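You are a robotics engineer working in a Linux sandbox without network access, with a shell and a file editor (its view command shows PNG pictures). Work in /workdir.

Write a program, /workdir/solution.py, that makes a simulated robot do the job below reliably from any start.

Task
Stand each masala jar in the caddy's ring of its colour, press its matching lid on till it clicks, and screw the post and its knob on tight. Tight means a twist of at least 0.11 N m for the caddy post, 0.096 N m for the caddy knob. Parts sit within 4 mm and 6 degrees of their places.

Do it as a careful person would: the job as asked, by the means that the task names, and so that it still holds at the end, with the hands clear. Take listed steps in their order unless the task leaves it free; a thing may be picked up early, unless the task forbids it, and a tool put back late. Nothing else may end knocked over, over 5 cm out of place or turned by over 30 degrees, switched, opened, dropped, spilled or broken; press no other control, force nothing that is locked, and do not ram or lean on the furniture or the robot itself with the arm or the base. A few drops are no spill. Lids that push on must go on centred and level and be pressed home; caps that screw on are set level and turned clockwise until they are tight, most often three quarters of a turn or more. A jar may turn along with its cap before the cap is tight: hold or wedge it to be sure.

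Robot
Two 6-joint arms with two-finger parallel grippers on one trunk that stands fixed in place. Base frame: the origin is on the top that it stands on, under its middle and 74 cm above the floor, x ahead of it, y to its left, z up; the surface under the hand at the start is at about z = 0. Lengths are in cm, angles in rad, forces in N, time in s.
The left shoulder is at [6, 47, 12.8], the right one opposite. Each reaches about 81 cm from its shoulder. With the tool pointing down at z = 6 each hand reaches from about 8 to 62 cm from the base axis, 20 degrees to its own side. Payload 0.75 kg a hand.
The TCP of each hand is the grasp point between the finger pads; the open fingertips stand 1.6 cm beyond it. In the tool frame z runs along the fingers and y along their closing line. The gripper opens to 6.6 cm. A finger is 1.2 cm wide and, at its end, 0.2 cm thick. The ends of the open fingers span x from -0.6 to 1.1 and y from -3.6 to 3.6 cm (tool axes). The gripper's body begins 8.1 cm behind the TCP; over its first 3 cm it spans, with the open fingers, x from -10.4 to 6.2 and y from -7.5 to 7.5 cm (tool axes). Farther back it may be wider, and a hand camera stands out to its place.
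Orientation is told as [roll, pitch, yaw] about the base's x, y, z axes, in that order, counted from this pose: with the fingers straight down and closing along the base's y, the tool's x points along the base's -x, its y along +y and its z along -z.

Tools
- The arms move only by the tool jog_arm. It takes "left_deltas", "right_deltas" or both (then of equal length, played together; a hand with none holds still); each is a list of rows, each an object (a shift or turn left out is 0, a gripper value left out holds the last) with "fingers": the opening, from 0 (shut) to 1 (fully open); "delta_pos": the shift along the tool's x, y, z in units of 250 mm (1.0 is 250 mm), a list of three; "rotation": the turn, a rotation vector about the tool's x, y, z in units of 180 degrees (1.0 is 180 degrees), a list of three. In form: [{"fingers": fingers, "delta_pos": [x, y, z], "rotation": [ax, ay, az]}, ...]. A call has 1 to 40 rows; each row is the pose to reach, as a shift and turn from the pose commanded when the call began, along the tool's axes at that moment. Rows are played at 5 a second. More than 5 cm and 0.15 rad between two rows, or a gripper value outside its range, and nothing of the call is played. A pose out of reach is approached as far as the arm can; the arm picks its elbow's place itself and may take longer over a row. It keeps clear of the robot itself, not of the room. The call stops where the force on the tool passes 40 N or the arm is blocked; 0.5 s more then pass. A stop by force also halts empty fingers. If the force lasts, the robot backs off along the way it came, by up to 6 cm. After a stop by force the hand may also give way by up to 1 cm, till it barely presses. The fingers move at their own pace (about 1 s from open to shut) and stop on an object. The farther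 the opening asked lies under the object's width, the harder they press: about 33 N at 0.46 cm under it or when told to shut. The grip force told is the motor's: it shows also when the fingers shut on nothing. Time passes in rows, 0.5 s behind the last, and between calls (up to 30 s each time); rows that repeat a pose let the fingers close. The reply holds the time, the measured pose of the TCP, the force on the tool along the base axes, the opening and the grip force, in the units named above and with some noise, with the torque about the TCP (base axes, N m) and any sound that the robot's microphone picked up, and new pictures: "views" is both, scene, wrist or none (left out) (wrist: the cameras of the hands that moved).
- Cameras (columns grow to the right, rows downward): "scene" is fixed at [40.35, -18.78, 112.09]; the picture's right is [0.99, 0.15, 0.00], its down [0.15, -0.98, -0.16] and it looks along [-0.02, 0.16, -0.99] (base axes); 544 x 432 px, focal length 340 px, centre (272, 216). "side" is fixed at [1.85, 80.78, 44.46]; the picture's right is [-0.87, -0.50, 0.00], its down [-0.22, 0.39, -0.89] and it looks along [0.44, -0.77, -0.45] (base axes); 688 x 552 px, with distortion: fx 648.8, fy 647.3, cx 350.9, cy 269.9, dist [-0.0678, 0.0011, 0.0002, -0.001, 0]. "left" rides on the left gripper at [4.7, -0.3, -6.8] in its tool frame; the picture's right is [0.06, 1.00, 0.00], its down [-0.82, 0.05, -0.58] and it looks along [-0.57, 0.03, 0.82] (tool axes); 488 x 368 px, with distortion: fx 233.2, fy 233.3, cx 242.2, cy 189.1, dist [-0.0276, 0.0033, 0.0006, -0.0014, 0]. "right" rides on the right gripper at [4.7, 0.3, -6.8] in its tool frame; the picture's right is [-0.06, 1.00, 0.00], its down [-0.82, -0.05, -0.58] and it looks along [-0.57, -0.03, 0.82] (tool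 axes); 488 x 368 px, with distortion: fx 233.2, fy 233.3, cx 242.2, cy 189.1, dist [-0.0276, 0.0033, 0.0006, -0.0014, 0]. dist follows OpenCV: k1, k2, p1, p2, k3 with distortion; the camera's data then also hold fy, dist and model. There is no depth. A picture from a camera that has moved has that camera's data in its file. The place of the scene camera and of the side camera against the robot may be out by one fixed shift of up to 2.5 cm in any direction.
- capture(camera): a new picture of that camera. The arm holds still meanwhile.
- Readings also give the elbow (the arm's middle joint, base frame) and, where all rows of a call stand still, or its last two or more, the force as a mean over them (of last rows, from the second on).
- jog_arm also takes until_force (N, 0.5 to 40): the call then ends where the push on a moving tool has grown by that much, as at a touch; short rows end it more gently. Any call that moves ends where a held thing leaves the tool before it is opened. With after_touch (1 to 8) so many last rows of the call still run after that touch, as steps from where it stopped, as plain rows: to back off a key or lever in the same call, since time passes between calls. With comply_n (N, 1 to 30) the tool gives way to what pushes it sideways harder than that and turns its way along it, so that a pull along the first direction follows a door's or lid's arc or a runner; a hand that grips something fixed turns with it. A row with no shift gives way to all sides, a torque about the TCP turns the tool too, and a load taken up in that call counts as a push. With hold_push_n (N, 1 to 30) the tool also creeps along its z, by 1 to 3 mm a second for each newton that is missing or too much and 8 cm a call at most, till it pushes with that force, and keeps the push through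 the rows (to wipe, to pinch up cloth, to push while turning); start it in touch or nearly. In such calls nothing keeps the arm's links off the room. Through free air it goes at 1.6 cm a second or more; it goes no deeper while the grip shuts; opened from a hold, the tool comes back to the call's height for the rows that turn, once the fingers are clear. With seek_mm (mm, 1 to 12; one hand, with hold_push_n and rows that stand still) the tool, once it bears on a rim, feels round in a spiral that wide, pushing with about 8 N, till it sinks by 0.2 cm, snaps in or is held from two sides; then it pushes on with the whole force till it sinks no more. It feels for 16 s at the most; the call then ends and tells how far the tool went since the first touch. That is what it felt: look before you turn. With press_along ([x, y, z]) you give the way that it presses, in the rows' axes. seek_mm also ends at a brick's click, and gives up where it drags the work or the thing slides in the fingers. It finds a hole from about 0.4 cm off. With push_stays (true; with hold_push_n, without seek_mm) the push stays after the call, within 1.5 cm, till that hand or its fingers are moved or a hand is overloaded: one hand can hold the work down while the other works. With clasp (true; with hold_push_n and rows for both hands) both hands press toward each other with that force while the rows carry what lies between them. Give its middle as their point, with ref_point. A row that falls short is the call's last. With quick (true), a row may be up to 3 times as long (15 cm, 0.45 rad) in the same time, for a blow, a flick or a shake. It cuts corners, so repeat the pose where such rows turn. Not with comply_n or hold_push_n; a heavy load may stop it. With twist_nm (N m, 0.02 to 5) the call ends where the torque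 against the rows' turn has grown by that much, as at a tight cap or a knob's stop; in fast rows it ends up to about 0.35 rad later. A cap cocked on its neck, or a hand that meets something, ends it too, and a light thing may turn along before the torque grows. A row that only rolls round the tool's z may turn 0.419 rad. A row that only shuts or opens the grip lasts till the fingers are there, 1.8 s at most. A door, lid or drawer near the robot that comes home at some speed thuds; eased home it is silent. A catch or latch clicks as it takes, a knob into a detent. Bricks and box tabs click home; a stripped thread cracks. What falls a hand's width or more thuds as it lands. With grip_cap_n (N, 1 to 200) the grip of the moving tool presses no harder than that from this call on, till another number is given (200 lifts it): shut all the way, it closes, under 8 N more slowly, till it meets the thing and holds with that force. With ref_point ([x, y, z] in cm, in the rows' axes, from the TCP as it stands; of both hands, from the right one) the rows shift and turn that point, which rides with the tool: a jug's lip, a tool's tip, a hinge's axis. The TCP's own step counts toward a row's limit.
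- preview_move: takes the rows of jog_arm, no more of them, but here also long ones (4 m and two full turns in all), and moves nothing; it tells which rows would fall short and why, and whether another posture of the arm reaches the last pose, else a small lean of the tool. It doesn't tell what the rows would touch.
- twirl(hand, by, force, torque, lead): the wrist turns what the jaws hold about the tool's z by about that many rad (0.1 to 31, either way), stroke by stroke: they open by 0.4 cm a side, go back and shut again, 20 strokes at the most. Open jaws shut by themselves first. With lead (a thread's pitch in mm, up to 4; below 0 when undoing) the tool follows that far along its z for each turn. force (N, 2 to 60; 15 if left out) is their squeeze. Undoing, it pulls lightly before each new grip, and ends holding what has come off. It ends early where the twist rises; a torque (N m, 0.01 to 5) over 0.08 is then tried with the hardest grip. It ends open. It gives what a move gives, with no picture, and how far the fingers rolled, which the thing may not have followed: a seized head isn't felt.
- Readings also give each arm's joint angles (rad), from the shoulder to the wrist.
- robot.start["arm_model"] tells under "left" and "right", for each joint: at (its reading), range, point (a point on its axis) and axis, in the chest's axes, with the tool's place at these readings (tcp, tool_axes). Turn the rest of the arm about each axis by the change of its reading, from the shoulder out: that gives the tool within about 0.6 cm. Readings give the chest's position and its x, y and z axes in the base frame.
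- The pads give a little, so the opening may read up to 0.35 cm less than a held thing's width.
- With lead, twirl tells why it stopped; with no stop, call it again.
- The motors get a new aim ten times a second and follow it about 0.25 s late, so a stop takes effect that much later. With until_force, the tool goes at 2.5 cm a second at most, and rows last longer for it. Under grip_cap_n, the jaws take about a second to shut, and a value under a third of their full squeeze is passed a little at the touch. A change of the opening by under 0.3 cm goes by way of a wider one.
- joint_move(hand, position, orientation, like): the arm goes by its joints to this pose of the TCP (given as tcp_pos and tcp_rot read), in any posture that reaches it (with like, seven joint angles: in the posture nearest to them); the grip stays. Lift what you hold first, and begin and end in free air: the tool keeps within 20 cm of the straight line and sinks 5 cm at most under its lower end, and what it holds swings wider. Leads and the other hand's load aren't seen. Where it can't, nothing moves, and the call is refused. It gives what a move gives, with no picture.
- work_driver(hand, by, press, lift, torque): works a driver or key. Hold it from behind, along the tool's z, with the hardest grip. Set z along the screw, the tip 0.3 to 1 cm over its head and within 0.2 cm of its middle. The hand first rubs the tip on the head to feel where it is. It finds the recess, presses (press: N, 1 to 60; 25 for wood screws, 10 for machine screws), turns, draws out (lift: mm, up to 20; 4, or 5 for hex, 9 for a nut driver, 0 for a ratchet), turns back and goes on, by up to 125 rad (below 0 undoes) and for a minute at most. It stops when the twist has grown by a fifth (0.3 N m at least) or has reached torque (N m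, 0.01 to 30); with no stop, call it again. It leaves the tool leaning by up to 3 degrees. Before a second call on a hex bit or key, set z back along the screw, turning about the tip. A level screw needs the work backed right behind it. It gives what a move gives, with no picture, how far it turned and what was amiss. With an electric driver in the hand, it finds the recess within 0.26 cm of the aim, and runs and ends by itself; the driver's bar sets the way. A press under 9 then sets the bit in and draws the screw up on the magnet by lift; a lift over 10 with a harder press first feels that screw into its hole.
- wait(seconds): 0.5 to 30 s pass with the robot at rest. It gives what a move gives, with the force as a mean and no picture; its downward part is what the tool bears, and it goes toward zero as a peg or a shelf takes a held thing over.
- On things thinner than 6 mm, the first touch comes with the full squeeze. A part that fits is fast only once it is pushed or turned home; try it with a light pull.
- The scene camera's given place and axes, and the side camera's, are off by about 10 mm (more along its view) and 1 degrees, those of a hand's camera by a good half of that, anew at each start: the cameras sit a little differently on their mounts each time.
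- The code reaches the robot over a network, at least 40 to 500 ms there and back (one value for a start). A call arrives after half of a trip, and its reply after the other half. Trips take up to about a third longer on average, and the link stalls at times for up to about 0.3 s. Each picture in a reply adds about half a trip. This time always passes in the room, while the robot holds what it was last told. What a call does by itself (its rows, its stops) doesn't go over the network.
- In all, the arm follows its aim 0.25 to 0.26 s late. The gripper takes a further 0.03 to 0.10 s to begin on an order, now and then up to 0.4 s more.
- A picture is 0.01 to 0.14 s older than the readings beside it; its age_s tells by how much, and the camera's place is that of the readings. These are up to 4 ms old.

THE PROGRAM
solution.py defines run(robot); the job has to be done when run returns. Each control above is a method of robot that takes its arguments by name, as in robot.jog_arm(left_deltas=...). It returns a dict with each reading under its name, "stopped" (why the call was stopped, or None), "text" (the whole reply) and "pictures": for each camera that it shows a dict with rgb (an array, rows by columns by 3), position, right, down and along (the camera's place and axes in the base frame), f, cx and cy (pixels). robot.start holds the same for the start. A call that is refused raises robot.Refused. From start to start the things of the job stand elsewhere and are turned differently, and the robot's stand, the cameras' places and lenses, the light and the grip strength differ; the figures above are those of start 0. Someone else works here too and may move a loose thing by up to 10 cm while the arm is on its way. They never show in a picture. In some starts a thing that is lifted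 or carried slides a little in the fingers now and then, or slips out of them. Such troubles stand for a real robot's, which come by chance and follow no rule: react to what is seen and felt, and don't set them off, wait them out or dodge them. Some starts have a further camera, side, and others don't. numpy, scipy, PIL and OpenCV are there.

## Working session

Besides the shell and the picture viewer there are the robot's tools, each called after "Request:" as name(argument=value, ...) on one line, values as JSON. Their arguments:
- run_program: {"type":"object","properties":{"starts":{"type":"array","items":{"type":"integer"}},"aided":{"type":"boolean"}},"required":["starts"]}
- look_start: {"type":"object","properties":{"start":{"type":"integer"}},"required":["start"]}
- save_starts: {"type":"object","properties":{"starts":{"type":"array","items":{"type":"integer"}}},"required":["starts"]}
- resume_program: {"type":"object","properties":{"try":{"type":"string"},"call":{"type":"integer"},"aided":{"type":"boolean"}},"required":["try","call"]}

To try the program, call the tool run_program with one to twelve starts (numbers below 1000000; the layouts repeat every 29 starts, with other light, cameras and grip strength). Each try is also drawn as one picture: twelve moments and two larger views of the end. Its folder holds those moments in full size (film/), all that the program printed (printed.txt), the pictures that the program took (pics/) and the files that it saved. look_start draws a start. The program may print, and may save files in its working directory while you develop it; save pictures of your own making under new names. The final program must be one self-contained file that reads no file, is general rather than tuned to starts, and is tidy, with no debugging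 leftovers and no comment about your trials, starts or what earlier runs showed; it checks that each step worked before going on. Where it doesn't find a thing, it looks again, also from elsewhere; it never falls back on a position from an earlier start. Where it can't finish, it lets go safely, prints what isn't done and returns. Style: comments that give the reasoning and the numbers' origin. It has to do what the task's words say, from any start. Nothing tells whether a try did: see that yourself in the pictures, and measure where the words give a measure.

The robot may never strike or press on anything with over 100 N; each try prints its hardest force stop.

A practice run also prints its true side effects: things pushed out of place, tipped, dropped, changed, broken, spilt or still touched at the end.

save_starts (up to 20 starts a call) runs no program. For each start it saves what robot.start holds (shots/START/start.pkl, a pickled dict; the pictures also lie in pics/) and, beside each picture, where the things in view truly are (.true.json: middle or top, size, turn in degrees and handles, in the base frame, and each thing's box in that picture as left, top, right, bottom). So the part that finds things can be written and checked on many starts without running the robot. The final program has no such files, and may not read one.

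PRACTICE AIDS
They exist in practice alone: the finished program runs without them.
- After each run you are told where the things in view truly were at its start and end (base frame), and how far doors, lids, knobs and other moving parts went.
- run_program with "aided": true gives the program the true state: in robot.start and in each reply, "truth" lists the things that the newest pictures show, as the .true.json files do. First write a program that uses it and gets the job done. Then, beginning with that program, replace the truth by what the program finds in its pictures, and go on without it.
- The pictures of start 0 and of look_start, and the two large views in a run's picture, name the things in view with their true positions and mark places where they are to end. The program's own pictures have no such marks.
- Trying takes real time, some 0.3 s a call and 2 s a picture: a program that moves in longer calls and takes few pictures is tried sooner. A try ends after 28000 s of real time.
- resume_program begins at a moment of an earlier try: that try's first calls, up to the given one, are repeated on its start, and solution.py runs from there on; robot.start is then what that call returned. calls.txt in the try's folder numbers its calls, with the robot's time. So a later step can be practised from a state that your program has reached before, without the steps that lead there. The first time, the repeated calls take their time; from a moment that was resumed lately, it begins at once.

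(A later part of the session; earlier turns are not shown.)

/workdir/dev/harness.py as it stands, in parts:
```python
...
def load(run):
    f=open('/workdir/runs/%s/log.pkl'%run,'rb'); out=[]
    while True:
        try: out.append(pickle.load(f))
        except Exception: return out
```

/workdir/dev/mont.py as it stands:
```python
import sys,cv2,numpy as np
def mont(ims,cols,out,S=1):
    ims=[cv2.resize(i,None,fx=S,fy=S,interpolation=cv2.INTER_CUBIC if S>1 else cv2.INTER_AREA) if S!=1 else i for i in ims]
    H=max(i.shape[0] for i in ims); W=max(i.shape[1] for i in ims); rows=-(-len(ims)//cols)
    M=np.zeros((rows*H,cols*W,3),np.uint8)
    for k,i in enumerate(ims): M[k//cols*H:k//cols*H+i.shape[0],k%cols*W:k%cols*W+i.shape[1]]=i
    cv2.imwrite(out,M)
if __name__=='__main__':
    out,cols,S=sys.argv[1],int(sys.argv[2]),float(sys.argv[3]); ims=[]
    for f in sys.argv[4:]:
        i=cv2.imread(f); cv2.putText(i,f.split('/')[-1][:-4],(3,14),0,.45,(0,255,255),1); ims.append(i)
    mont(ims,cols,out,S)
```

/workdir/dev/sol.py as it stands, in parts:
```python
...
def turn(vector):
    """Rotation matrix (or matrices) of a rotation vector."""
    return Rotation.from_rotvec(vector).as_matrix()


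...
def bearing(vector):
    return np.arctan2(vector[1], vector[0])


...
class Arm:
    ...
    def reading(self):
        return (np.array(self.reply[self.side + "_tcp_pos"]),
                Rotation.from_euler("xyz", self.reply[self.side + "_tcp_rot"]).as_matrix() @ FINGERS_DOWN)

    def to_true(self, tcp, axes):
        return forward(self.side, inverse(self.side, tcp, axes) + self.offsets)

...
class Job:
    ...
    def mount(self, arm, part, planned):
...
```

```bash
cd /workdir; ls runs | tail -3; awk '/trip knob/{on=1} on' runs/030_start102/detail.txt | cut -c1-170 | head -90
```

```text
029_start8
030_start101
030_start102
[410 t=718.4] trip knob
[410 t=718.4] plan knob
  plan right lean 0.07 yaws -0.27 0.93 from [ 29.572 -53.424   0.2  ] wait None
[410 t=718.4] pick right knob 
  [411] fit spot: d [0.003 0.04  0.053] turn [ 0. -0. -0.] sup 0.81 n 44 sd [0.12  0.074 0.402]
  [413] steer r 0.11 t -0.03 z -0.09 ang 0.007 F [0.7, -0.8, 2.8]
  [413] fit pick: d [-0.021  0.058 -0.132] turn [-0.  0.  0.] sup 0.50 n 27 sd [0.132 0.063 0.226]
  [414] steer r 0.02 t -0.05 z 0.01 ang 0.008 F [0.1, -0.5, 2.4]
  [415] steer r 0.11 t 0.06 z 0.06 ang 0.011 F [0.3, 0.4, 2.5]
  width 3.62 grip 27.9
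[416 t=732.1] bring_over right 
  [417] load: d [-0.003  0.017  0.101] turn [ 0. -0. -0.] foot [0.287 0.017 3.376] at [41.93  -4.874 16.221]
  [417] fit fit_caddy: d [ 0.108 -0.018  0.047] turn [-0.     0.    -0.102] sup 0.76 n 468 sd [0.026 0.034 0.076]
  [417] fit bring_over: d [ 0.005 -0.004  0.014] turn [ 0. -0. -0.] sup 0.87 n 122 sd [0.042 0.131 0.247]
  [419] steer r 0.03 t -0.04 z -0.08 ang 0.013 F [-6.2, -7.8, -2.3]
  [419] load: d [-0.034 -0.003  0.022] turn [-0.  0.  0.] foot [0.253 0.014 3.398] at [40.101 -1.979 14.495]
  [420] steer r -0.05 t 0.08 z -0.86 ang 0.016 F [6.0, 7.0, 5.7]
  [421] steer r -0.06 t 0.08 z 0.01 ang 0.010 F [-2.1, -2.0, -3.0]
  [422] steer r -0.02 t 0.07 z 0.01 ang 0.008 F [-0.2, -1.3, -1.6]
  [423] steer r -0.01 t 0.08 z 0.02 ang 0.008 F [-1.2, -1.3, -1.4]
  [424] steer r -0.01 t 0.08 z 0.01 ang 0.008 F [-1.8, -1.0, -0.8]
[424 t=744.5] find_thread right  
  [425] steer r -0.01 t 0.05 z 0.01 ang 0.008 F [0.8, 1.7, 1.2]
  [426] steer r 0.02 t -0.01 z 0.41 ang 0.004 F [2.5, 5.2, 7.2]
  [427] load: d [ 0.014 -0.002 -0.006] turn [-0.  0.  0.] foot [0.267 0.012 3.392] at [39.997 -1.976 13.008]
  on stud z 0.56
[427 t=747.3] screw right   
  [428] roll 0.90 of 0.90 tw 0.015
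  stroke end: tw 0.015 z 0.89 None
  [431] steer r -0.01 t -0.08 z -0.26 ang 0.003 F [-2.3, -2.6, -1.5]
  [431] fit fit_close: d [ 0.002 -0.001  0.002] turn [ 0.  0. -0.] sup 0.66 n 43 sd [0.05  0.093 0.107]
  [432] steer r 0.12 t -0.12 z -0.49 ang 0.008 F [5.7, 7.0, 1.7]
  [433] steer r 0.10 t -0.11 z -0.52 ang 0.011 F [1.3, 1.9, -1.0]
  [434] steer r -0.02 t -0.01 z -0.73 ang 0.017 F [2.9, 3.8, -1.1]
  regrip z 0.63 width 3.53
  [436] roll 2.20 of 2.20 tw 0.011
  stroke end: tw 0.011 z 0.62 None
  [439] steer r -2.12 t -0.02 z -3.82 ang 0.135 F [-1.6, -0.9, -2.0]
  [439] fit fit_close: d [-0.033 -0.027 -0.01 ] turn [-0.  0.  0.] sup 0.24 n 11 sd [0.111 0.08  0.056]
  TROUBLE in screw the knob does not stand on its stud
  TROUBLE in trip the knob does not stand on its stud
[439 t=772.3] recover
[442 t=775.3] trip knob
[442 t=775.3] plan knob
  plan right lean 0.07 yaws 0.92 0.92 from [39.45  -2.601 12.914] wait None
[442 t=775.3] pick right knob 
  [443] fit spot: d [0.092 0.095 1.228] turn [ 0.  0. -0.] sup 1.00 n 22 sd [0.073 0.163 0.846]
[443 t=780.8] recover
[443 t=780.8] trip knob
[443 t=780.8] plan knob
  plan right lean 0.07 yaws 0.92 0.92 from [33.959 -8.831 14.142] wait None
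[443 t=780.8] pick right knob 
  [444] fit spot: d [-0.076 -0.182  0.771] turn [ 0.  0. -0.] sup 0.91 n 49 sd [0.056 0.079 0.291]
  [446] steer r -0.13 t -0.16 z -0.12 ang 0.011 F [3.9, 6.0, 1.9]
  [446] fit pick: d [0.11  0.327 0.111] turn [-0. -0. -0.] sup 0.28 n 16 sd [0.141 0.154 0.335]
[446 t=785.3] recover
[446 t=785.3] trip knob
[446 t=785.3] plan knob
  plan right lean 0.07 yaws 0.92 0.92 from [ 32.258 -10.638  14.913] wait None
[446 t=785.3] pick right knob 
  [447] fit spot: d [-0.226 -0.322  0.559] turn [ 0. -0. -0.] sup 0.93 n 50 sd [0.08  0.111 0.343]
  [449] steer r -0.02 t 0.03 z 0.00 ang 0.007 F [4.4, 5.7, 1.9]
  [449] fit pick: d [-0.271 -0.137 -0.06 ] turn [ 0. -0.  0.] sup 0.35 n 19 sd [0.093 0.111 0.289]
[449 t=790.1] recover
[449 t=790.1] trip knob
[449 t=790.1] plan knob
  plan right lean 0.07 yaws 0.92 0.92 from [ 31.421 -11.571  15.471] wait None
[449 t=790.1] pick right knob 
  [450] fit spot: d [-0.12  -0.134  0.199] turn [ 0. -0. -0.] sup 0.87 n 47 sd [0.099 0.143 0.382]
  [452] steer r 0.05 t -0.11 z 0.39 ang 0.007 F [2.8, 3.7, 2.2]
  [452] fit pick: d [-0.187 -0.006 -0.031] turn [0. 0. 0.] sup 0.39 n 21 sd [0.097 0.11  0.339]
[452 t=794.7] recover
[452 t=794.7] trip knob
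[452 t=794.7] plan knob
  plan right lean 0.07 yaws 0.92 0.92 from [ 31.022 -11.983  15.67 ] wait None
[452 t=794.7] pick right knob 
  [453] fit spot: d [-0.023  0.075  0.035] turn [-0.  0.  0.] sup 0.85 n 46 sd [0.108 0.149 0.388]
  [455] steer r 0.09 t -0.22 z -0.15 ang 0.005 F [3.9, 4.9, 1.1]
  [455] fit pick: d [-0.054 -0.007 -0.096] turn [0. 0. 0.] sup 0.39 n 21 sd [0.094 0.121 0.341]
[455 t=799.4] recover
[455 t=799.4] trip knob
[455 t=799.4] plan knob
  plan right lean 0.07 yaws 0.92 0.92 from [ 30.8   -12.107  15.705] wait None
[455 t=799.4] pick right knob 
  [456] fit spot: d [ 0.061 -0.006  0.203] turn [-0.  0. -0.] sup 0.87 n 47 sd [0.107 0.149 0.398]
  [458] steer r 0.04 t -0.01 z -0.40 ang 0.008 F [4.2, 5.0, 1.7]
  [458] fit pick: d [-0.131  0.01  -0.2  ] turn [ 0. -0.  0.] sup 0.39 n 21 sd [0.09  0.118 0.293]
[458 t=803.6] recover
[458 t=803.6] trip knob
[458 t=803.6] plan knob
```

```bash
cd /workdir && grep -n -E "TROUBLE in (trip|recover)|\] trip|plan (left|right)" runs/030_start101/detail.txt | cut -c1-170 | head -130
```

```text
2:[27 t=80.8] trip blue jar
4:  plan right lean 0.55 yaws 2.02 0.85 from [ 17.322 -21.641   0.2  ] wait None
27:[41 t=104.4] trip yellow jar
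29:  plan left lean 0.00 yaws -0.54 -1.34 from [46.071 22.765  0.2  ] wait [17.     0.065  0.   ]
45:[54 t=126.8] trip yellow jar
47:  plan right lean 0.25 yaws 1.33 0.81 from [17.326 -0.065  0.26 ] wait None
72:[71 t=154.4] trip red jar
74:  plan right lean 0.00 yaws 0.70 1.34 from [ 28.339 -28.251   0.2  ] wait [17.     0.065  0.   ]
89:[83 t=172.6] trip red jar
91:  plan left lean 0.07 yaws -1.34 -0.75 from [17.069  0.233  0.182] wait None
137:  TROUBLE in trip the caddy is not to be seen
145:[103 t=214.2] trip red jar
147:  plan left lean 0.07 yaws -1.34 -0.75 from [17.206  0.109  0.178] wait None
192:  TROUBLE in trip the caddy is not to be seen
200:[121 t=247.9] trip red jar
202:  plan left lean 0.07 yaws -1.34 -0.75 from [17.225  0.168  0.168] wait None
247:  TROUBLE in trip the caddy is not to be seen
255:[139 t=281.3] trip red jar
257:  plan left lean 0.07 yaws -1.33 -0.75 from [17.306  0.018  0.149] wait None
302:  TROUBLE in trip the caddy is not to be seen
310:[157 t=316.2] trip red jar
312:  plan left lean 0.07 yaws -1.34 -0.75 from [17.065 -0.059  0.238] wait None
357:  TROUBLE in trip the caddy is not to be seen
365:[175 t=349.7] trip red jar
367:  plan left lean 0.07 yaws -1.34 -0.75 from [17.114 -0.318  0.215] wait None
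412:  TROUBLE in trip the caddy is not to be seen
420:[193 t=383.9] trip red jar
422:  plan left lean 0.07 yaws -1.33 -0.75 from [17.435 -0.113  0.218] wait None
467:  TROUBLE in trip the caddy is not to be seen
475:[211 t=418.6] trip red jar
477:  plan left lean 0.07 yaws -1.34 -0.75 from [17.069  0.243  0.245] wait None
522:  TROUBLE in trip the caddy is not to be seen
530:[229 t=452.9] trip red jar
532:  plan left lean 0.07 yaws -1.33 -0.75 from [17.317  0.1    0.183] wait None
578:  TROUBLE in trip the caddy is not to be seen
586:[248 t=487.6] trip purple jar
588:  plan left lean 0.00 yaws -1.39 -1.48 from [ 9.153 29.28   0.2  ] wait [11.    -7.935  0.   ]
603:[260 t=505.7] trip purple jar
605:  plan right lean 0.00 yaws 1.44 0.87 from [10.966 -7.9    0.314] wait None
633:[280 t=536.5] trip green jar
635:  plan left lean 0.00 yaws 0.11 -1.05 from [56.567 34.709  0.2  ] wait None
666:[302 t=567.6] trip orange jar
668:  plan right lean 0.00 yaws 0.75 2.08 from [ 39.723 -15.766   0.2  ] wait None
714:  TROUBLE in trip the caddy is not to be seen
722:[321 t=610.2] trip orange jar
724:  plan right lean 0.00 yaws 1.44 2.08 from [11.233 -7.695 -0.169] wait None
769:  TROUBLE in trip the caddy is not to be seen
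777:[339 t=647.0] trip orange jar
779:  plan right lean 0.00 yaws 1.44 2.08 from [11.195 -7.721 -0.085] wait None
825:  TROUBLE in trip the caddy is not to be seen
833:[357 t=683.0] trip orange jar
835:  plan right lean 0.00 yaws 1.44 2.08 from [11.046 -7.65  -0.191] wait None
880:  TROUBLE in trip the caddy is not to be seen
888:[375 t=719.1] trip orange jar
890:  plan right lean 0.00 yaws 1.44 2.08 from [11.161 -7.585 -0.173] wait None
935:  TROUBLE in trip the caddy is not to be seen
939:  TROUBLE in recover the right arm stopped: stopped in row 18 (right hand): the held thing left the tool; the commanded pose is now the measured one
941:[391 t=754.6] trip orange jar
944:  plan right lean 0.00 yaws 1.84 2.08 from [ 9.132 -6.557  0.2  ] wait None
989:  TROUBLE in trip the caddy is not to be seen
997:[418 t=825.6] trip orange jar
999:  plan right lean 0.00 yaws 1.44 2.08 from [11.187 -6.57  -0.158] wait None
1044:  TROUBLE in trip the caddy is not to be seen
1053:[436 t=861.6] trip orange jar
1055:  plan right lean 0.00 yaws 1.27 2.08 from [10.954 -6.591 -0.142] wait None
1100:  TROUBLE in trip the caddy is not to be seen
1109:[454 t=897.5] trip orange jar
1111:  plan right lean 0.00 yaws 1.45 2.08 from [11.016 -6.73  -0.158] wait None
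1157:  TROUBLE in trip the caddy is not to be seen
1165:[472 t=933.7] trip white jar
1167:  plan left lean 0.00 yaws -0.67 -0.83 from [36.544 23.019  0.2  ] wait None
1191:[488 t=957.9] trip pink jar
1193:  plan right lean 0.35 yaws 0.44 1.13 from [ 46.701 -27.884   0.2  ] wait None
1219:[504 t=985.2] trip blue lid
1221:  plan left lean 0.35 yaws -0.59 -0.80 from [26.805 33.118  0.2  ] wait None
1245:  TROUBLE in trip the caddy did not show where it was
1253:[523 t=1017.8] trip blue lid
1255:  plan left lean 0.25 yaws -1.20 -0.83 from [20.077 10.709  0.179] wait None
1281:[539 t=1039.4] trip yellow lid
1283:  plan right lean -0.15 yaws 2.81 -1.44 from [50.61 -8.    0.2 ] wait None
1291:[549 t=1075.0] trip yellow lid
1293:  plan right lean 0.15 yaws 0.29 0.83 from [ 37.043 -37.757   0.2  ] wait None
1308:  TROUBLE in trip the caddy has been moved
1316:[564 t=1102.3] trip yellow lid
1318:  plan right lean 0.25 yaws 1.00 0.81 from [18.745 10.356  0.211] wait None
1345:[581 t=1125.2] trip purple lid
1347:  plan right lean 0.00 yaws -0.10 0.87 from [ 25.816 -48.984   0.2  ] wait None
1378:[602 t=1153.9] trip green lid
1380:  plan right lean 0.07 yaws 0.60 1.10 from [ 36.681 -25.806   0.2  ] wait None
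1406:[618 t=1177.0] trip white lid
1408:  plan right lean 0.15 yaws 0.42 1.00 from [ 27.627 -37.395   0.2  ] wait [19.    10.065  0.   ]
1423:[630 t=1196.7] trip white lid
1425:  plan left lean 0.00 yaws -1.23 -0.79 from [18.916 10.31   0.201] wait None
1455:[650 t=1227.9] trip pink lid
1457:  plan left lean 0.00 yaws -0.23 -0.97 from [25.002 42.496  0.2  ] wait None
1482:[665 t=1250.2] trip post
1484:  plan left lean 0.00 yaws -0.20 -0.95 from [48.807 38.528  0.2  ] wait None
1545:[716 t=1367.5] trip knob
1547:  plan right lean 0.00 yaws -0.00 0.07 from [ 42.113 -47.173   0.2  ] wait [11.     2.065  0.   ]
1564:[730 t=1391.7] trip knob
1566:  plan left lean 0.07 yaws -0.06 -0.95 from [11.01   2.45  -0.075] wait None
1579:  TROUBLE in trip the caddy has been moved
1587:[746 t=1423.5] trip knob
1589:  plan left lean 0.00 yaws -0.76 -0.82 from [11.258  1.304  0.117] wait None
```

View /workdir/runs/030_start101/film.png

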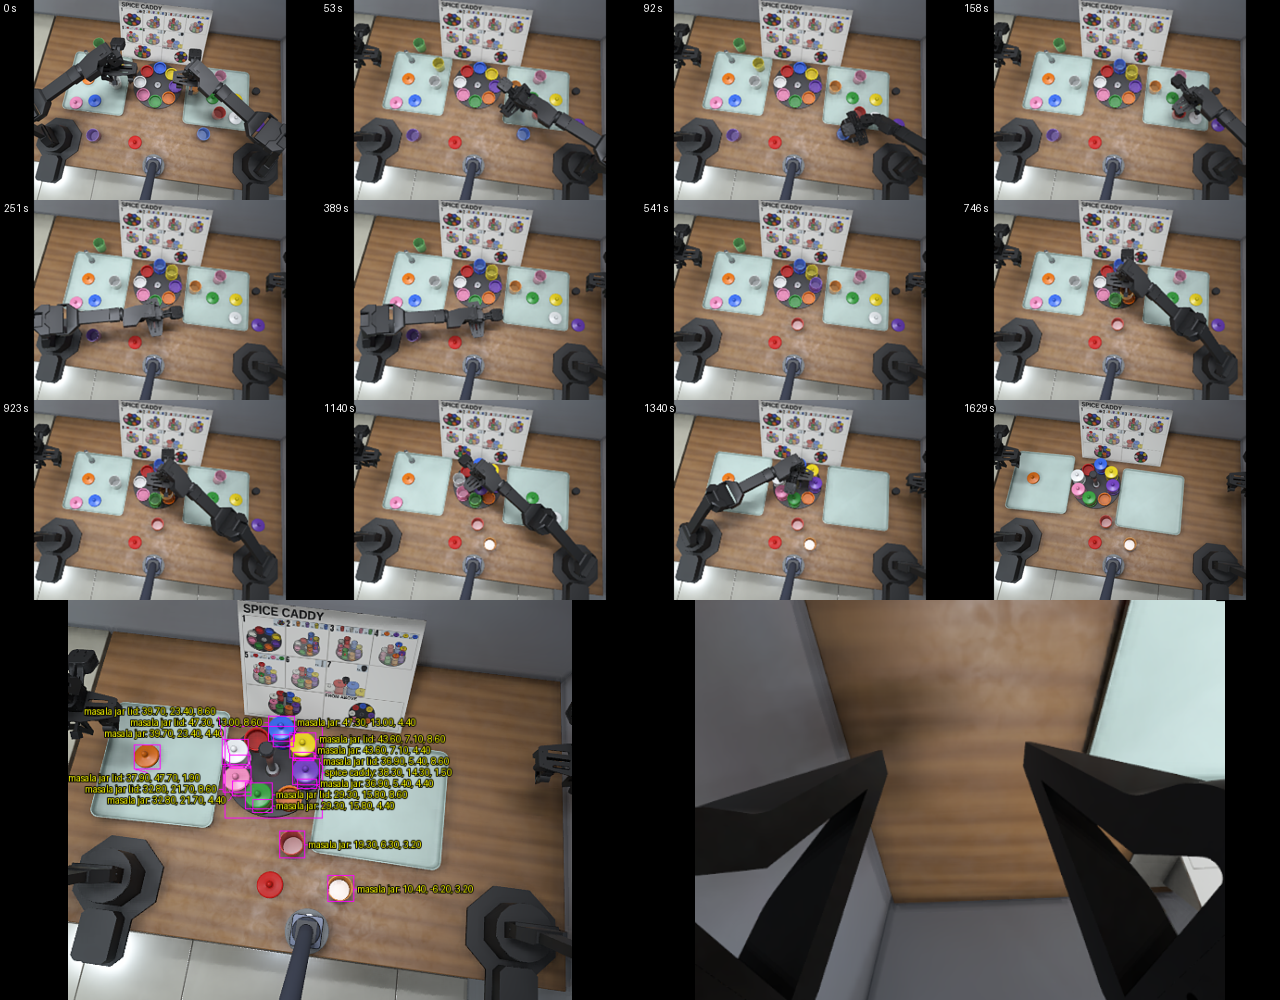

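```bash
cd /workdir && cat > dev/hist.py <<'EOF'
"""Truth history: when did the caddy or a loose thing move?"""
from harness import *
L=load(sys.argv[1]); last=None
for e in L:
    T=e.get('truth') or []
    c=[t for t in T if 'caddy' in t['name']]
    if c:
        p=np.r_[c[0]['centre'][:2],c[0]['yaw']]
        if last is None or np.abs((p-last)*[1,1,.3]).max()>.35: print(e['n'],e['t'],e['tag'],p,c[0].get('tilt')); last=p
    x=[l for l in e['text'].split('\n') if 'heard' in l and 'snap' not in l]
    if x or e['stopped']: print('   ',e['n'],e['t'],e['tag'],e['stopped'],x)
EOF
python3 dev/hist.py 030_start101; sed -n 89,137p runs/030_start101/detail.txt | cut -c1-150
```

```text
0 0.0  [ 39.6   3.5 -90. ] 0
    388 751.8 put_down stopped in row 18 (right hand): the held thing left the tool; the commanded pose is now the measured one []
    706 1355.0 screw stopped in row 12 (left hand): the torque grew by the amount asked; the commanded pose is now the measured one []
725 1386.4 put_down [ 38.5  14.3 -98. ] 0
    819 1613.0 screw stopped in row 4 (left hand): the torque grew by the amount asked; the commanded pose is now the measured one []
[83 t=172.6] trip red jar
[83 t=172.6] plan red jar
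  plan left lean 0.07 yaws -1.34 -0.75 from [17.069  0.233  0.182] wait None
[84 t=177.4] pick left red jar 
  [85] fit spot: d [0.023 0.138 0.041] turn [-0. -0. -0.] sup 0.97 n 105 sd [0.05  0.075 0.216]
  [87] steer r 0.13 t 0.23 z 0.01 ang 0.010 F [0.6, -0.1, 1.6]
  [87] fit pick: d [-0.05  -0.023 -0.087] turn [-0. -0. -0.] sup 0.87 n 93 sd [0.037 0.05  0.102]
  [88] steer r -0.08 t -0.10 z -0.23 ang 0.008 F [0.1, -2.4, 0.9]
  [89] steer r -0.11 t -0.13 z 0.28 ang 0.010 F [0.0, -0.4, 3.1]
  [90] steer r -0.02 t -0.12 z 0.11 ang 0.010 F [0.1, -0.3, 3.1]
  width 5.41 grip 32.7
[91 t=188.0] bring_over left 
  [92] load: d [-0.047 -0.078  0.062] turn [ 0.717  0.159 -0.   ] foot [ 0.536 -0.078  6.131] at [52.404 13.716  9.846]
  [92] fit fit_caddy: d [-0.949 -0.582 -0.515] turn [-0.    -0.     1.308] sup 0.23 n 73 sd [0.085 0.165 0.266]
  [92] fit fit_caddy: d [-0.257 -0.2    0.248] turn [-0.    -0.     3.559] sup 0.14 n 44 sd [0.156 0.163 0.483]
  [92] fit fit_caddy: d [ 0.087 -0.652  0.107] turn [0.   0.   2.38] sup 0.16 n 50 sd [0.167 0.179 0.407]
  [92] fit fit_caddy: d [-0.488  0.234 -0.311] turn [-0.     0.     6.082] sup 0.11 n 33 sd [0.148 0.209 0.521]
  [92] fit fit_caddy: d [-0.31  -0.275 -0.175] turn [0.    0.    5.273] sup 0.10 n 31 sd [0.109 0.154 0.441]
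  [92] fit fit_caddy: d [-0.521 -0.515  0.343] turn [-0.     0.     3.141] sup 0.17 n 56 sd [0.103 0.136 0.273]
  [92] fit fit_caddy: d [-0.671 -0.794 -0.19 ] turn [0.    0.    3.179] sup 0.21 n 70 sd [0.106 0.119 0.309]
  [92] fit fit_caddy: d [ 0.077 -0.602  0.379] turn [0.    0.    1.895] sup 0.14 n 48 sd [0.151 0.162 0.38 ]
[92 t=192.0] find_caddy left
  [93] fit fit_caddy: d [-1.531 -0.607 -0.333] turn [ 0.    -0.    -0.782] sup 0.19 n 157 sd [0.073 0.076 0.254]
  [93] fit fit_caddy: d [ 0.045  0.231 -0.019] turn [ 0.    -0.     1.856] sup 0.41 n 335 sd [0.045 0.049 0.149]
  [93] fit fit_caddy: d [-0.556  0.231 -0.017] turn [ 0.    -0.     1.847] sup 0.41 n 330 sd [0.045 0.048 0.149]
  [93] fit fit_caddy: d [-0.257 -0.291 -0.019] turn [ 0.    -0.     1.843] sup 0.41 n 332 sd [0.045 0.049 0.15 ]
  [93] fit fit_caddy: d [ 0.344 -0.291 -0.018] turn [ 0.    -0.     1.841] sup 0.41 n 331 sd [0.045 0.049 0.149]
  [93] fit fit_caddy: d [ 0.646  0.23  -0.019] turn [ 0.    -0.     1.847] sup 0.41 n 333 sd [0.045 0.049 0.149]
  [93] fit fit_caddy: d [ 0.343  0.749 -0.017] turn [ 0.    -0.     1.847] sup 0.41 n 334 sd [0.045 0.048 0.149]
  [93] fit fit_caddy: d [-0.258  0.753 -0.013] turn [ 0.    -0.     1.848] sup 0.41 n 336 sd [0.045 0.048 0.149]
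  [94] fit fit_caddy: d [-1.548 -0.28  -0.028] turn [0.   0.   0.72] sup 0.19 n 157 sd [0.068 0.073 0.237]
  [94] fit fit_caddy: d [-0.012  0.027 -0.006] turn [ 0.    -0.     0.437] sup 0.42 n 345 sd [0.044 0.048 0.146]
  [94] fit fit_caddy: d [-0.615  0.024 -0.009] turn [ 0.    -0.     0.438] sup 0.42 n 346 sd [0.044 0.049 0.146]
  [94] fit fit_caddy: d [-0.313 -0.495 -0.008] turn [ 0.    -0.     0.443] sup 0.42 n 346 sd [0.044 0.049 0.146]
  [94] fit fit_caddy: d [ 0.288 -0.494 -0.007] turn [ 0.    -0.     0.439] sup 0.41 n 340 sd [0.044 0.049 0.147]
  [94] fit fit_caddy: d [ 0.59   0.027 -0.008] turn [ 0.    -0.     0.438] sup 0.42 n 342 sd [0.045 0.049 0.146]
  [94] fit fit_caddy: d [ 0.288  0.547 -0.006] turn [ 0.    -0.     0.448] sup 0.42 n 346 sd [0.044 0.048 0.146]
  [94] fit fit_caddy: d [-0.312  0.546 -0.005] turn [ 0.    -0.     0.435] sup 0.42 n 346 sd [0.043 0.048 0.146]
  [95] fit fit_caddy: d [-0.319  0.158  0.076] turn [0.    0.    5.193] sup 0.14 n 118 sd [0.097 0.091 0.306]
  [95] fit fit_caddy: d [ 0.122 -0.005  0.03 ] turn [-0.     0.     1.301] sup 0.36 n 300 sd [0.055 0.045 0.185]
  [95] fit fit_caddy: d [-0.477 -0.004  0.023] turn [-0.     0.     1.309] sup 0.36 n 300 sd [0.055 0.045 0.185]
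  [95] fit fit_caddy: d [-0.177 -0.523  0.025] turn [-0.    0.    1.32] sup 0.36 n 301 sd [0.056 0.046 0.185]
  [95] fit fit_caddy: d [ 0.422 -0.524  0.026] turn [-0.     0.     1.311] sup 0.36 n 297 sd [0.056 0.046 0.185]
  [95] fit fit_caddy: d [ 0.722 -0.005  0.03 ] turn [-0.     0.     1.296] sup 0.37 n 315 sd [0.055 0.044 0.185]
  [95] fit fit_caddy: d [0.422 0.516 0.035] turn [-0.     0.     1.288] sup 0.38 n 320 sd [0.054 0.043 0.184]
  [95] fit fit_caddy: d [-0.177  0.516  0.034] turn [-0.     0.     1.276] sup 0.37 n 316 sd [0.055 0.044 0.186]
  TROUBLE in find_caddy the caddy is not to be seen
  TROUBLE in bring_over the caddy is not to be seen
  TROUBLE in trip the caddy is not to be seen
```

```bash
cd /workdir && ls runs/030_start101/ov | sed -n 1,40p | tr '\n' ' '; ls runs/030_start101/film; sed -n 1,88p runs/030_start101/detail.txt | grep -E "fit_caddy|seat off|load:" | cut -c1-160
```

```text
028.jpg 030.jpg 034.jpg 036.jpg 041.jpg 043.jpg 045.jpg 049.jpg 054.jpg 056.jpg 058.jpg 063.jpg 065.jpg 071.jpg 072.jpg 074.jpg 078.jpg 083.jpg 085.jpg 087.jpg 092.jpg 093.jpg 094.jpg 095.jpg 098.jpg 103.jpg 104.jpg 106.jpg 110.jpg 111.jpg 112.jpg 113.jpg 116.jpg 121.jpg 122.jpg 124.jpg 128.jpg 129.jpg 130.jpg 131.jpg 00_0s.png
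01_53s.png
02_92s.png
03_158s.png
04_251s.png
05_389s.png
06_541s.png
07_746s.png
08_923s.png
09_1140s.png
10_1340s.png
11_1629s.png
  [34] load: d [-0.005  0.002  0.052] turn [-0.039  0.852  0.   ] foot [2.815 0.002 5.325] at [41.534  4.603 10.093]
  [34] fit fit_caddy: d [0.024 0.019 0.039] turn [ 0.     0.    -0.036] sup 0.89 n 127 sd [0.071 0.069 0.109]
  [36] load: d [ 0.012 -0.011  0.007] turn [-0.001  0.01   0.   ] foot [ 2.827 -0.009  5.332] at [49.622  2.579  4.057]
  [41] fit fit_caddy: d [-0.014  0.054 -0.06 ] turn [ 0.     0.    -0.116] sup 0.78 n 143 sd [0.075 0.08  0.089]
  seat off [-0.076 -0.005  0.   ] tilt 0.0 true [48.6, 3.5, 4.4] tilt 0
  [49] load: d [-0.034  0.044  0.097] turn [-0.188 -0.096  0.   ] foot [0.229 0.044 6.127] at [17.123  0.     3.221]
  [63] load: d [-0.034  0.043  0.101] turn [ 0.007  0.399 -0.   ] foot [1.488 0.043 5.941] at [50.823 -9.832  9.762]
  [63] fit fit_caddy: d [ 0.01  -0.04  -0.094] turn [ 0.    -0.     0.061] sup 0.71 n 212 sd [0.046 0.116 0.165]
  [65] load: d [-0.001  0.001 -0.001] turn [ 0.005  0.016 -0.   ] foot [1.487 0.044 5.94 ] at [46.84  -4.014  3.462]
  [71] fit fit_caddy: d [ 0.014 -0.037  0.082] turn [ 0.    -0.     0.105] sup 0.73 n 259 sd [0.03  0.054 0.09 ]
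  seat off [0.037 0.042 0.   ] tilt 0.0 true [46.1, -2.9, 4.4] tilt 0
  [78] load: d [-0.019 -0.001  0.048] turn [-0.251  0.155  0.   ] foot [ 0.141 -0.001  5.943] at [16.601  0.05   3.135]
```

```bash
cd /workdir && rm -f /tmp/m.png; python3 dev/mont.py /tmp/m.png 2 0.8 runs/030_start101/ov/092.jpg runs/030_start101/ov/093.jpg runs/030_start101/film/09_1140s.png runs/030_start101/film/10_1340s.png; python3 - <<'EOF'
import sys; sys.path.insert(0,'/workdir/dev')
from harness import *
L=load('030_start101')
for e in L:
    T=e.get('truth') or []
    if e['n'] in (0,71,78,85,87,92,93,110,268,716,717,720,722,725,730):
        print(e['n'],e['t'],[(t['name'][-5:],t['centre'],t['yaw']) for t in T if 'caddy' in t['name'] or t['centre'][2]>4])
EOF
```

```text
0 0.0 [('caddy', [39.6, 3.5, 1.5], -90.0)]
71 154.4 [('caddy', [39.6, 3.5, 1.5], -90.0), ('a jar', [48.6, 3.5, 4.4], 5.0), ('a jar', [46.1, -2.9, 4.4], -126.0)]
78 167.7 [('caddy', [39.6, 3.5, 1.5], -90.0), ('a jar', [48.6, 3.5, 4.4], 5.0), ('a jar', [46.1, -2.9, 4.4], -126.0), ('a jar', [15.8, 0.5, 6.3], -46.0)]
85 181.8 [('caddy', [39.6, 3.5, 1.5], -90.0), ('a jar', [48.6, 3.5, 4.4], 5.0), ('a jar', [46.1, -2.9, 4.4], -126.0)]
87 184.0 [('caddy', [39.6, 3.5, 1.5], -90.0), ('a jar', [48.6, 3.5, 4.4], 5.0), ('a jar', [46.1, -2.9, 4.4], -126.0)]
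92 192.0 [('caddy', [39.6, 3.5, 1.5], -90.0), ('a jar', [48.6, 3.5, 4.4], 5.0), ('a jar', [46.1, -2.9, 4.4], -126.0), ('a jar', [53.5, 15.4, 13.1], -12.0)]
93 195.3 [('caddy', [39.6, 3.5, 1.5], -90.0), ('a jar', [48.6, 3.5, 4.4], 5.0), ('a jar', [46.1, -2.9, 4.4], -126.0), ('a jar', [38.3, 8.1, 21.1], -21.0)]
110 226.0 [('caddy', [39.6, 3.5, 1.5], -90.0), ('a jar', [48.6, 3.5, 4.4], 5.0), ('a jar', [46.1, -2.9, 4.4], -126.0), ('a jar', [48.5, 10.1, 13.2], -9.0)]
268 524.7 [('caddy', [39.6, 3.5, 1.5], -90.0), ('a jar', [48.6, 3.5, 4.4], 5.0), ('a jar', [46.1, -2.9, 4.4], -126.0), ('a jar', [45.5, -7.9, 12.9], -22.0)]
716 1367.5 [('caddy', [39.5, 3.8, 1.5], -91.0), ('a jar', [48.5, 3.6, 4.4], 4.0), ('a jar', [45.9, -2.9, 4.4], -127.0), ('a jar', [39.4, -5.3, 4.4], -24.0), ('a jar', [30.6, 4.0, 4.4], 64.0), ('a jar', [33.2, 10.3, 4.4], -120.0), ('a jar', [39.6, 12.9, 4.4], 139.0), ('r lid', [48.5, 3.6, 8.6], -118.0), ('r lid', [45.9, -2.9, 8.6], 29.0), ('r lid', [39.4, -5.3, 8.6], 153.0), ('r lid', [30.6, 4.0, 8.6], 31.0), ('r lid', [33.2, 10.3, 8.6], -172.0), ('r lid', [39.6, 12.9, 8.6], 47.0)]
717 1372.0 [('caddy', [39.5, 3.8, 1.5], -91.0), ('a jar', [48.5, 3.6, 4.4], 4.0), ('a jar', [45.9, -2.9, 4.4], -127.0), ('a jar', [39.4, -5.3, 4.4], -24.0), ('a jar', [30.6, 4.0, 4.4], 64.0), ('a jar', [33.2, 10.3, 4.4], -120.0), ('a jar', [39.6, 12.9, 4.4], 139.0), ('r lid', [48.5, 3.6, 8.6], -118.0), ('r lid', [45.9, -2.9, 8.6], 29.0), ('r lid', [39.4, -5.3, 8.6], 153.0), ('r lid', [30.6, 4.0, 8.6], 31.0), ('r lid', [33.2, 10.3, 8.6], -172.0), ('r lid', [39.6, 12.9, 8.6], 47.0)]
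720 1377.3 [('caddy', [39.5, 3.8, 1.5], -91.0), ('a jar', [48.5, 3.6, 4.4], 4.0), ('a jar', [45.9, -2.9, 4.4], -127.0), ('a jar', [39.4, -5.3, 4.4], -24.0), ('a jar', [30.6, 4.0, 4.4], 64.0), ('a jar', [33.2, 10.3, 4.4], -120.0), ('a jar', [39.6, 12.9, 4.4], 139.0), ('r lid', [48.5, 3.6, 8.6], -118.0), ('r lid', [45.9, -2.9, 8.6], 29.0), ('r lid', [39.4, -5.3, 8.6], 153.0), ('r lid', [30.6, 4.0, 8.6], 31.0), ('r lid', [33.2, 10.3, 8.6], -172.0), ('r lid', [39.6, 12.9, 8.6], 47.0)]
722 1379.1 [('caddy', [39.5, 3.8, 1.5], -91.0), ('a jar', [48.5, 3.6, 4.4], 4.0), ('a jar', [45.9, -2.9, 4.4], -127.0), ('a jar', [39.4, -5.3, 4.4], -24.0), ('a jar', [30.6, 4.0, 4.4], 64.0), ('a jar', [33.2, 10.3, 4.4], -120.0), ('a jar', [39.6, 12.9, 4.4], 139.0), ('r lid', [48.5, 3.6, 8.6], -118.0), ('r lid', [45.9, -2.9, 8.6], 29.0), ('r lid', [39.4, -5.3, 8.6], 153.0), ('r lid', [30.6, 4.0, 8.6], 31.0), ('r lid', [33.2, 10.3, 8.6], -172.0), ('r lid', [39.6, 12.9, 8.6], 47.0)]
725 1386.4 [('caddy', [38.5, 14.3, 1.5], -98.0), ('a jar', [47.5, 13.1, 4.4], -5.0), ('a jar', [43.9, 7.2, 4.4], -134.0), ('a jar', [37.2, 5.4, 4.4], -26.0), ('a jar', [29.5, 15.7, 4.4], 59.0), ('a jar', [32.9, 21.6, 4.4], -131.0), ('a jar', [39.8, 23.4, 4.4], 132.0), ('r lid', [47.5, 13.1, 8.6], -127.0), ('r lid', [43.9, 7.2, 8.6], 21.0), ('r lid', [37.2, 5.4, 8.6], 151.0), ('r lid', [29.5, 15.7, 8.6], 25.0), ('r lid', [32.9, 21.6, 8.6], 178.0), ('r lid', [39.8, 23.4, 8.6], 40.0)]
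730 1391.7 [('caddy', [38.5, 14.3, 1.5], -98.0), ('a jar', [47.5, 13.1, 4.4], -5.0), ('a jar', [43.9, 7.2, 4.4], -134.0), ('a jar', [37.2, 5.4, 4.4], -26.0), ('a jar', [29.5, 15.7, 4.4], 59.0), ('a jar', [32.9, 21.6, 4.4], -131.0), ('a jar', [39.8, 23.4, 4.4], 132.0), ('r lid', [47.5, 13.1, 8.6], -127.0), ('r lid', [43.9, 7.2, 8.6], 21.0), ('r lid', [37.2, 5.4, 8.6], 151.0), ('r lid', [29.5, 15.7, 8.6], 25.0), ('r lid', [32.9, 21.6, 8.6], 178.0), ('r lid', [39.8, 23.4, 8.6], 40.0)]
```

View /tmp/m.png

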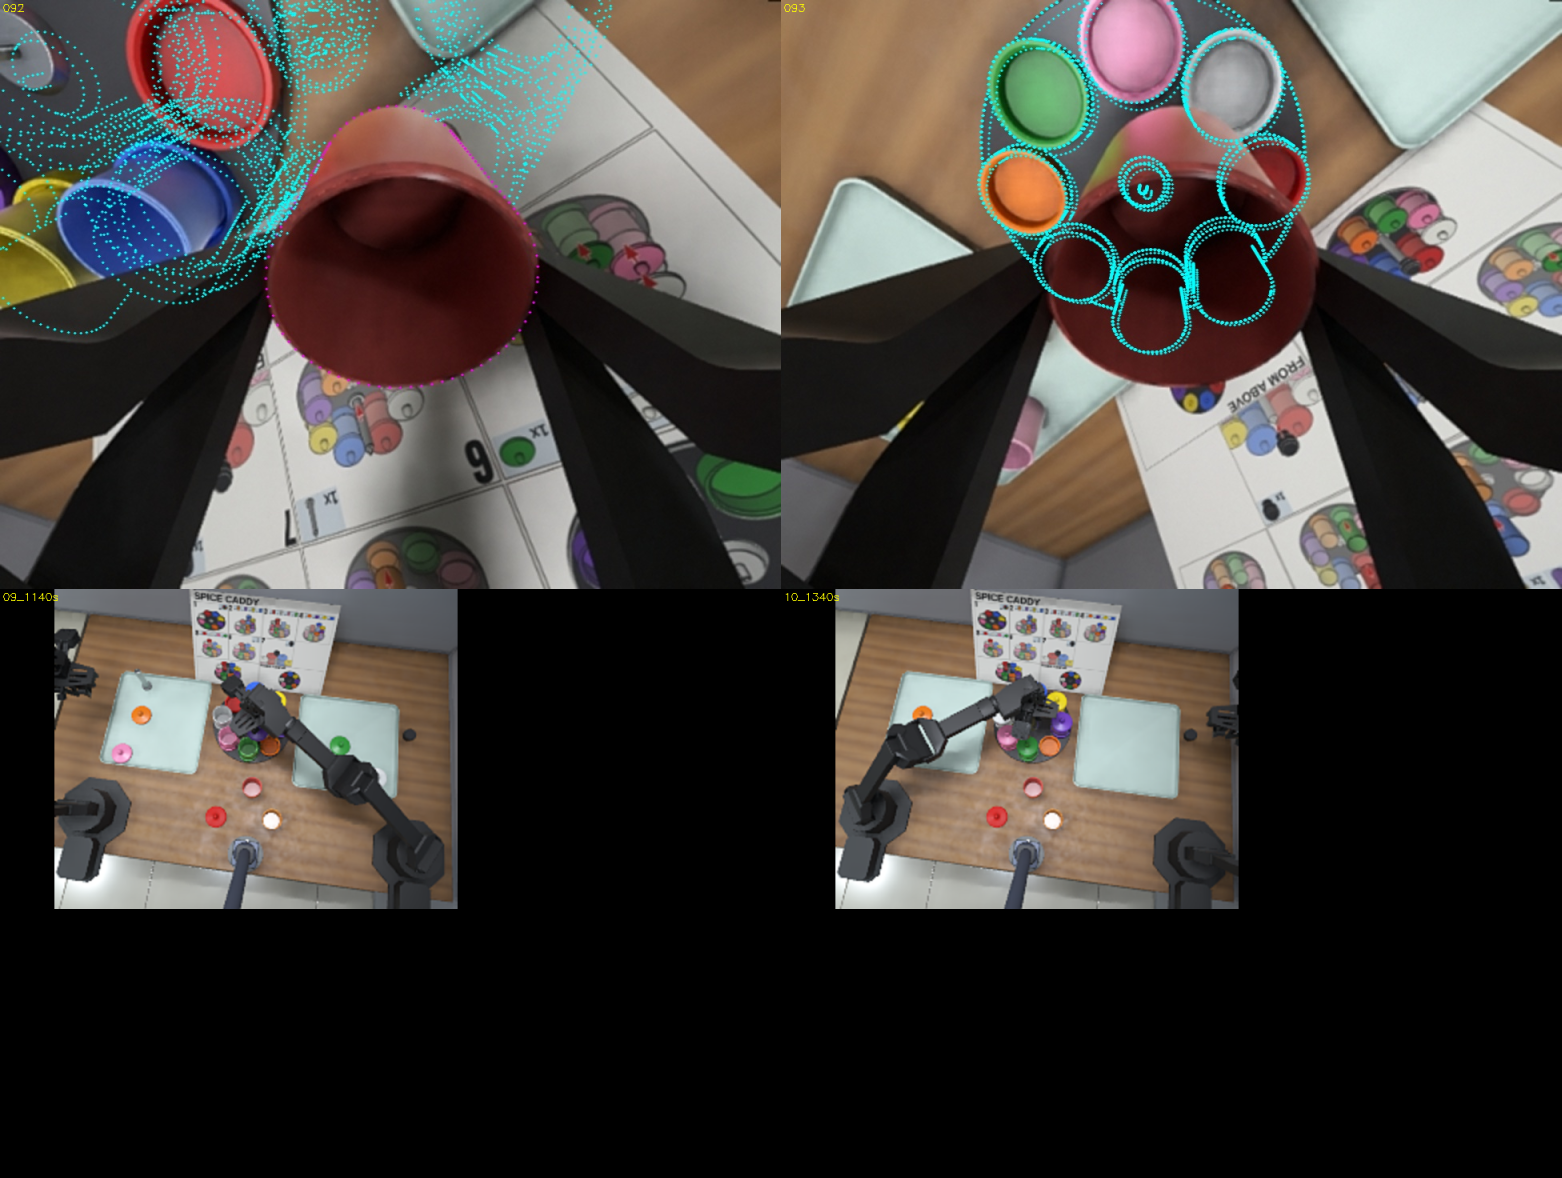

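```bash
cd /workdir && grep -E "^(71[7-9]|72[0-9]|730) " runs/030_start101/replies.txt | cut -c1-230; sed -n 1545,1590p runs/030_start101/detail.txt | cut -c1-160; python3 - <<'EOF'
import sys; sys.path.insert(0,'/workdir/dev')
from watch import *
L=load('030_start101')
job=pickle.load(open('/workdir/runs/030_start101/state_716.pkl','rb')); arm=job.arms[1]
for n in (724,725):
    e=L[n]; arm.reply=L[n-1]; p,a=arm.reading()
    print(n,[ (arm.to_true(p+a@np.array(r['delta_pos'])*25,a@turn(np.array(r['rotation'])*np.pi))[0]).round(1).tolist() for r in e['kw']['right_deltas']])
job=pickle.load(open('/workdir/runs/030_start101/state_27.pkl','rb'))
for a in job.arms: print(a.side,a.caddy[0],np.degrees(bearing(a.caddy[1][:,0])),np.degrees(a.offsets),a.mount[0]-a.given_mount[0])
EOF
```

```text
717 t=1372.0 plan jog_arm {'left_deltas': 15} | [35.2, 49.03, 22.36] [0.073, 0.017, -0.009] F[4.9, 0.0, 1.3] T[0.05, 0.06, 0.0] w3.42 g0.0 | 
718 t=1374.8 pick jog_arm {'right_deltas': 9, 'views': 'wrist'} | [42.17, -45.9, 11.96] [0.075, -0.009, -0.023] F[-0.6, -0.9, 2.0] T[0.01, 0.09, 0.05] w6.59 g0.1 | 
719 t=1376.1 pick jog_arm {'right_deltas': 1} | [42.3, -46.04, 7.04] [0.07, -0.003, -0.031] F[-0.8, 0.1, 1.5] T[0.06, 0.12, 0.0] w5.38 g0.1 | 
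720 t=1377.3 pick jog_arm {'right_deltas': 3, 'views': 'wrist'} | [42.4, -45.99, 6.04] [0.056, -0.016, -0.042] F[1.1, -0.4, 2.5] T[0.04, 0.1, 0.0] w5.38 g0.0 | 
721 t=1378.3 pick jog_arm {'right_deltas': 2} | [42.45, -45.99, 4.15] [0.054, -0.016, -0.044] F[-0.1, 0.1, 1.9] T[0.03, 0.14, 0.02] w5.38 g0.0 | 
722 t=1379.1 pick jog_arm {'right_deltas': 1} | [42.43, -45.99, 3.34] [0.054, -0.017, -0.038] F[0.8, 0.7, 2.2] T[-0.03, 0.11, 0.03] w5.38 g0.0 | 
723 t=1379.9 pick jog_arm {'right_deltas': 1} | [42.38, -46.17, 3.18] [0.054, -0.017, -0.04] F[1.1, -0.7, 3.0] T[-0.04, 0.06, 0.02] w5.38 g0.1 | 
724 t=1381.1 pick jog_arm {'right_deltas': 1, 'grip_cap_n': 200} | [42.36, -46.19, 3.13] [0.054, -0.017, -0.044] F[-1.1, 0.0, 3.8] T[-0.08, 0.09, 0.02] w3.59 g32.7 | 
725 t=1386.4 put_down jog_arm {'right_deltas': 22, 'views': 'wrist'} | [9.73, 2.71, 6.88] [0.032, 0.054, 0.059] F[0.5, 0.5, 1.7] T[-0.09, -0.05, 0.05] w3.59 g33.1 | 
726 t=1387.6 put_down jog_arm {'right_deltas': 2} | [9.8, 2.75, 4.43] [0.03, 0.054, 0.054] F[0.6, 1.4, 2.2] T[-0.08, -0.05, 0.02] w3.59 g32.5 | 
727 t=1388.4 put_down jog_arm {'right_deltas': 1} | [9.84, 2.77, 3.74] [0.028, 0.054, 0.052] F[0.2, 1.0, 0.9] T[-0.09, 0.01, 0.01] w3.59 g32.9 | 
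728 t=1389.2 put_down jog_arm {'right_deltas': 1} | [9.86, 2.75, 3.43] [0.03, 0.054, 0.052] F[-0.7, 0.3, 7.6] T[-0.18, -0.13, 0.04] w3.59 g33.3 | 
729 t=1390.7 put_down jog_arm {'right_deltas': 3, 'views': 'wrist'} | [9.93, 2.69, 3.27] [0.03, 0.049, 0.052] F[0.5, 0.6, 2.2] T[-0.11, 0.05, 0.01] w5.43 g0.0 | 
730 t=1391.7 put_down jog_arm {'right_deltas': 2} | [9.87, 2.87, 9.56] [-0.002, 0.057, 0.058] F[-0.3, 0.9, -1.0] T[0.06, -0.04, -0.01] w5.43 g0.0 | 
[716 t=1367.5] trip knob
[716 t=1367.5] plan knob
  plan right lean 0.00 yaws -0.00 0.07 from [ 42.113 -47.173   0.2  ] wait [11.     2.065  0.   ]
[717 t=1372.0] pick right knob 
  [718] fit spot: d [-0.002 -0.036 -0.331] turn [ 0. -0.  0.] sup 0.78 n 42 sd [0.17  0.082 0.551]
  [720] steer r -0.02 t 0.14 z 0.10 ang 0.007 F [1.1, -0.4, 2.5]
  [720] fit pick: d [ 0.013  0.033 -0.004] turn [0. 0. 0.] sup 0.57 n 31 sd [0.128 0.064 0.29 ]
  [721] steer r 0.01 t 0.15 z 0.21 ang 0.007 F [-0.1, 0.1, 1.9]
  [722] steer r -0.01 t 0.17 z -0.00 ang 0.008 F [0.8, 0.7, 2.2]
  [723] steer r -0.07 t -0.00 z -0.16 ang 0.008 F [1.1, -0.7, 3.0]
  width 3.59 grip 32.7
[724 t=1381.1] put_down right  
  [725] load: d [-0.028  0.012  0.171] turn [-0.  0.  0.] foot [-0.107  0.012  3.262] at [10.923  2.431  3.376]
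  [726] steer r 0.03 t -0.04 z -0.07 ang 0.006 F [0.6, 1.4, 2.2]
  [727] steer r 0.01 t -0.03 z 0.04 ang 0.006 F [0.2, 1.0, 0.9]
  [728] steer r -0.01 t -0.01 z 0.07 ang 0.006 F [-0.7, 0.3, 7.6]
  [730] fit spot: d [-0.019  0.102 -0.081] turn [-0.  0.  0.] sup 0.17 n 6 sd [0.742 0.168 0.684]
  [730] fit spot: d [ 0.128  0.033 -0.184] turn [0. 0. 0.] sup 0.39 n 21 sd [0.154 0.062 0.207]
[730 t=1391.7] recover
[730 t=1391.7] trip knob
[730 t=1391.7] plan knob
  plan left lean 0.07 yaws -0.06 -0.95 from [11.01   2.45  -0.075] wait None
[731 t=1397.2] pick left knob 
  [732] fit spot: d [-0.062 -0.048  0.151] turn [ 0. -0. -0.] sup 0.74 n 40 sd [0.126 0.073 0.442]
  [734] steer r 0.10 t 0.01 z 0.12 ang 0.008 F [0.1, -1.9, 1.7]
  [734] fit pick: d [-0.033 -0.052 -0.164] turn [0. 0. 0.] sup 0.59 n 32 sd [0.142 0.067 0.264]
  [735] steer r 0.10 t -0.03 z 0.14 ang 0.006 F [0.1, -0.6, 1.5]
  [736] steer r 0.07 t -0.04 z -0.09 ang 0.006 F [-0.1, -1.0, 1.4]
  width 3.63 grip 32.8
[737 t=1408.5] bring_over left 
  [738] load: d [ 0.024 -0.009  0.114] turn [ 0.  0. -0.] foot [ 0.138 -0.009  3.277] at [39.283  2.646 16.476]
  [738] fit fit_caddy: d [ 0.336 -0.541 -0.516] turn [ 0.    0.   -0.69] sup 0.11 n 66 sd [0.092 0.092 0.316]
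  [738] fit fit_caddy: d [0.403 0.27  0.187] turn [-0.   -0.   -2.81] sup 0.53 n 163 sd [0.06  0.065 0.123]
  TROUBLE in bring_over the caddy has been moved
  TROUBLE in trip the caddy has been moved
[738 t=1412.4] recover
[740 t=1414.6] put_down left  
  [741] load: d [ 0.01  -0.003 -0.01 ] turn [ 0.  0. -0.] foot [ 0.148 -0.013  3.266] at [11.092  1.203  3.252]
  [742] steer r 0.05 t 0.25 z 0.13 ang 0.010 F [-0.9, -0.2, 1.7]
  [743] steer r -0.15 t -0.05 z 0.05 ang 0.006 F [-0.6, -0.5, 1.1]
  [744] steer r 0.01 t 0.01 z 0.25 ang 0.006 F [-0.8, 0.9, 10.5]
  [746] fit spot: d [ 0.029  0.048 -0.083] turn [-0. -0. -0.] sup 0.55 n 35 sd [0.1   0.054 0.13 ]
[746 t=1423.5] trip knob
[746 t=1423.5] plan knob
  plan left lean 0.00 yaws -0.76 -0.82 from [11.258  1.304  0.117] wait None
[746 t=1423.5] pick left knob 
724 [[42.1, -47.1, 3.0]]
725 [[42.1, -47.1, 3.0], [42.1, -47.1, 3.0], [41.9, -43.1, 3.9], [41.2, -39.1, 4.8], [40.2, -35.1, 5.8], [38.9, -31.3, 6.7], [37.4, -27.6, 7.7], [35.6, -23.9, 8.6], [33.7, -20.3, 9.6], [31.6, -16.9, 10.5], [29.3, -13.5, 11.3], [26.7, -10.3, 12.2], [24.0, -7.3, 13.0], [21.0, -4.6, 13.8], [17.7, -2.0, 14.6], [14.3, 0.2, 15.3], [10.7, 2.2, 16.0], [10.7, 2.2, 16.0], [10.6, 2.3, 11.5], [10.6, 2.3, 7.0], [10.6, 2.3, 7.0], [10.6, 2.3, 7.0]]
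left [38.386  2.065  0.016] -1.9102714253561996 [ 0.    -0.207 -0.024 -5.484 -0.356 -1.819] [-0.189 -0.11   0.148]
right [40.466  2.621 -0.007] -0.9837779399285095 [ 0.     0.298 -0.107 -3.375  0.655 -0.109] [-0.305  0.176 -0.438]
```

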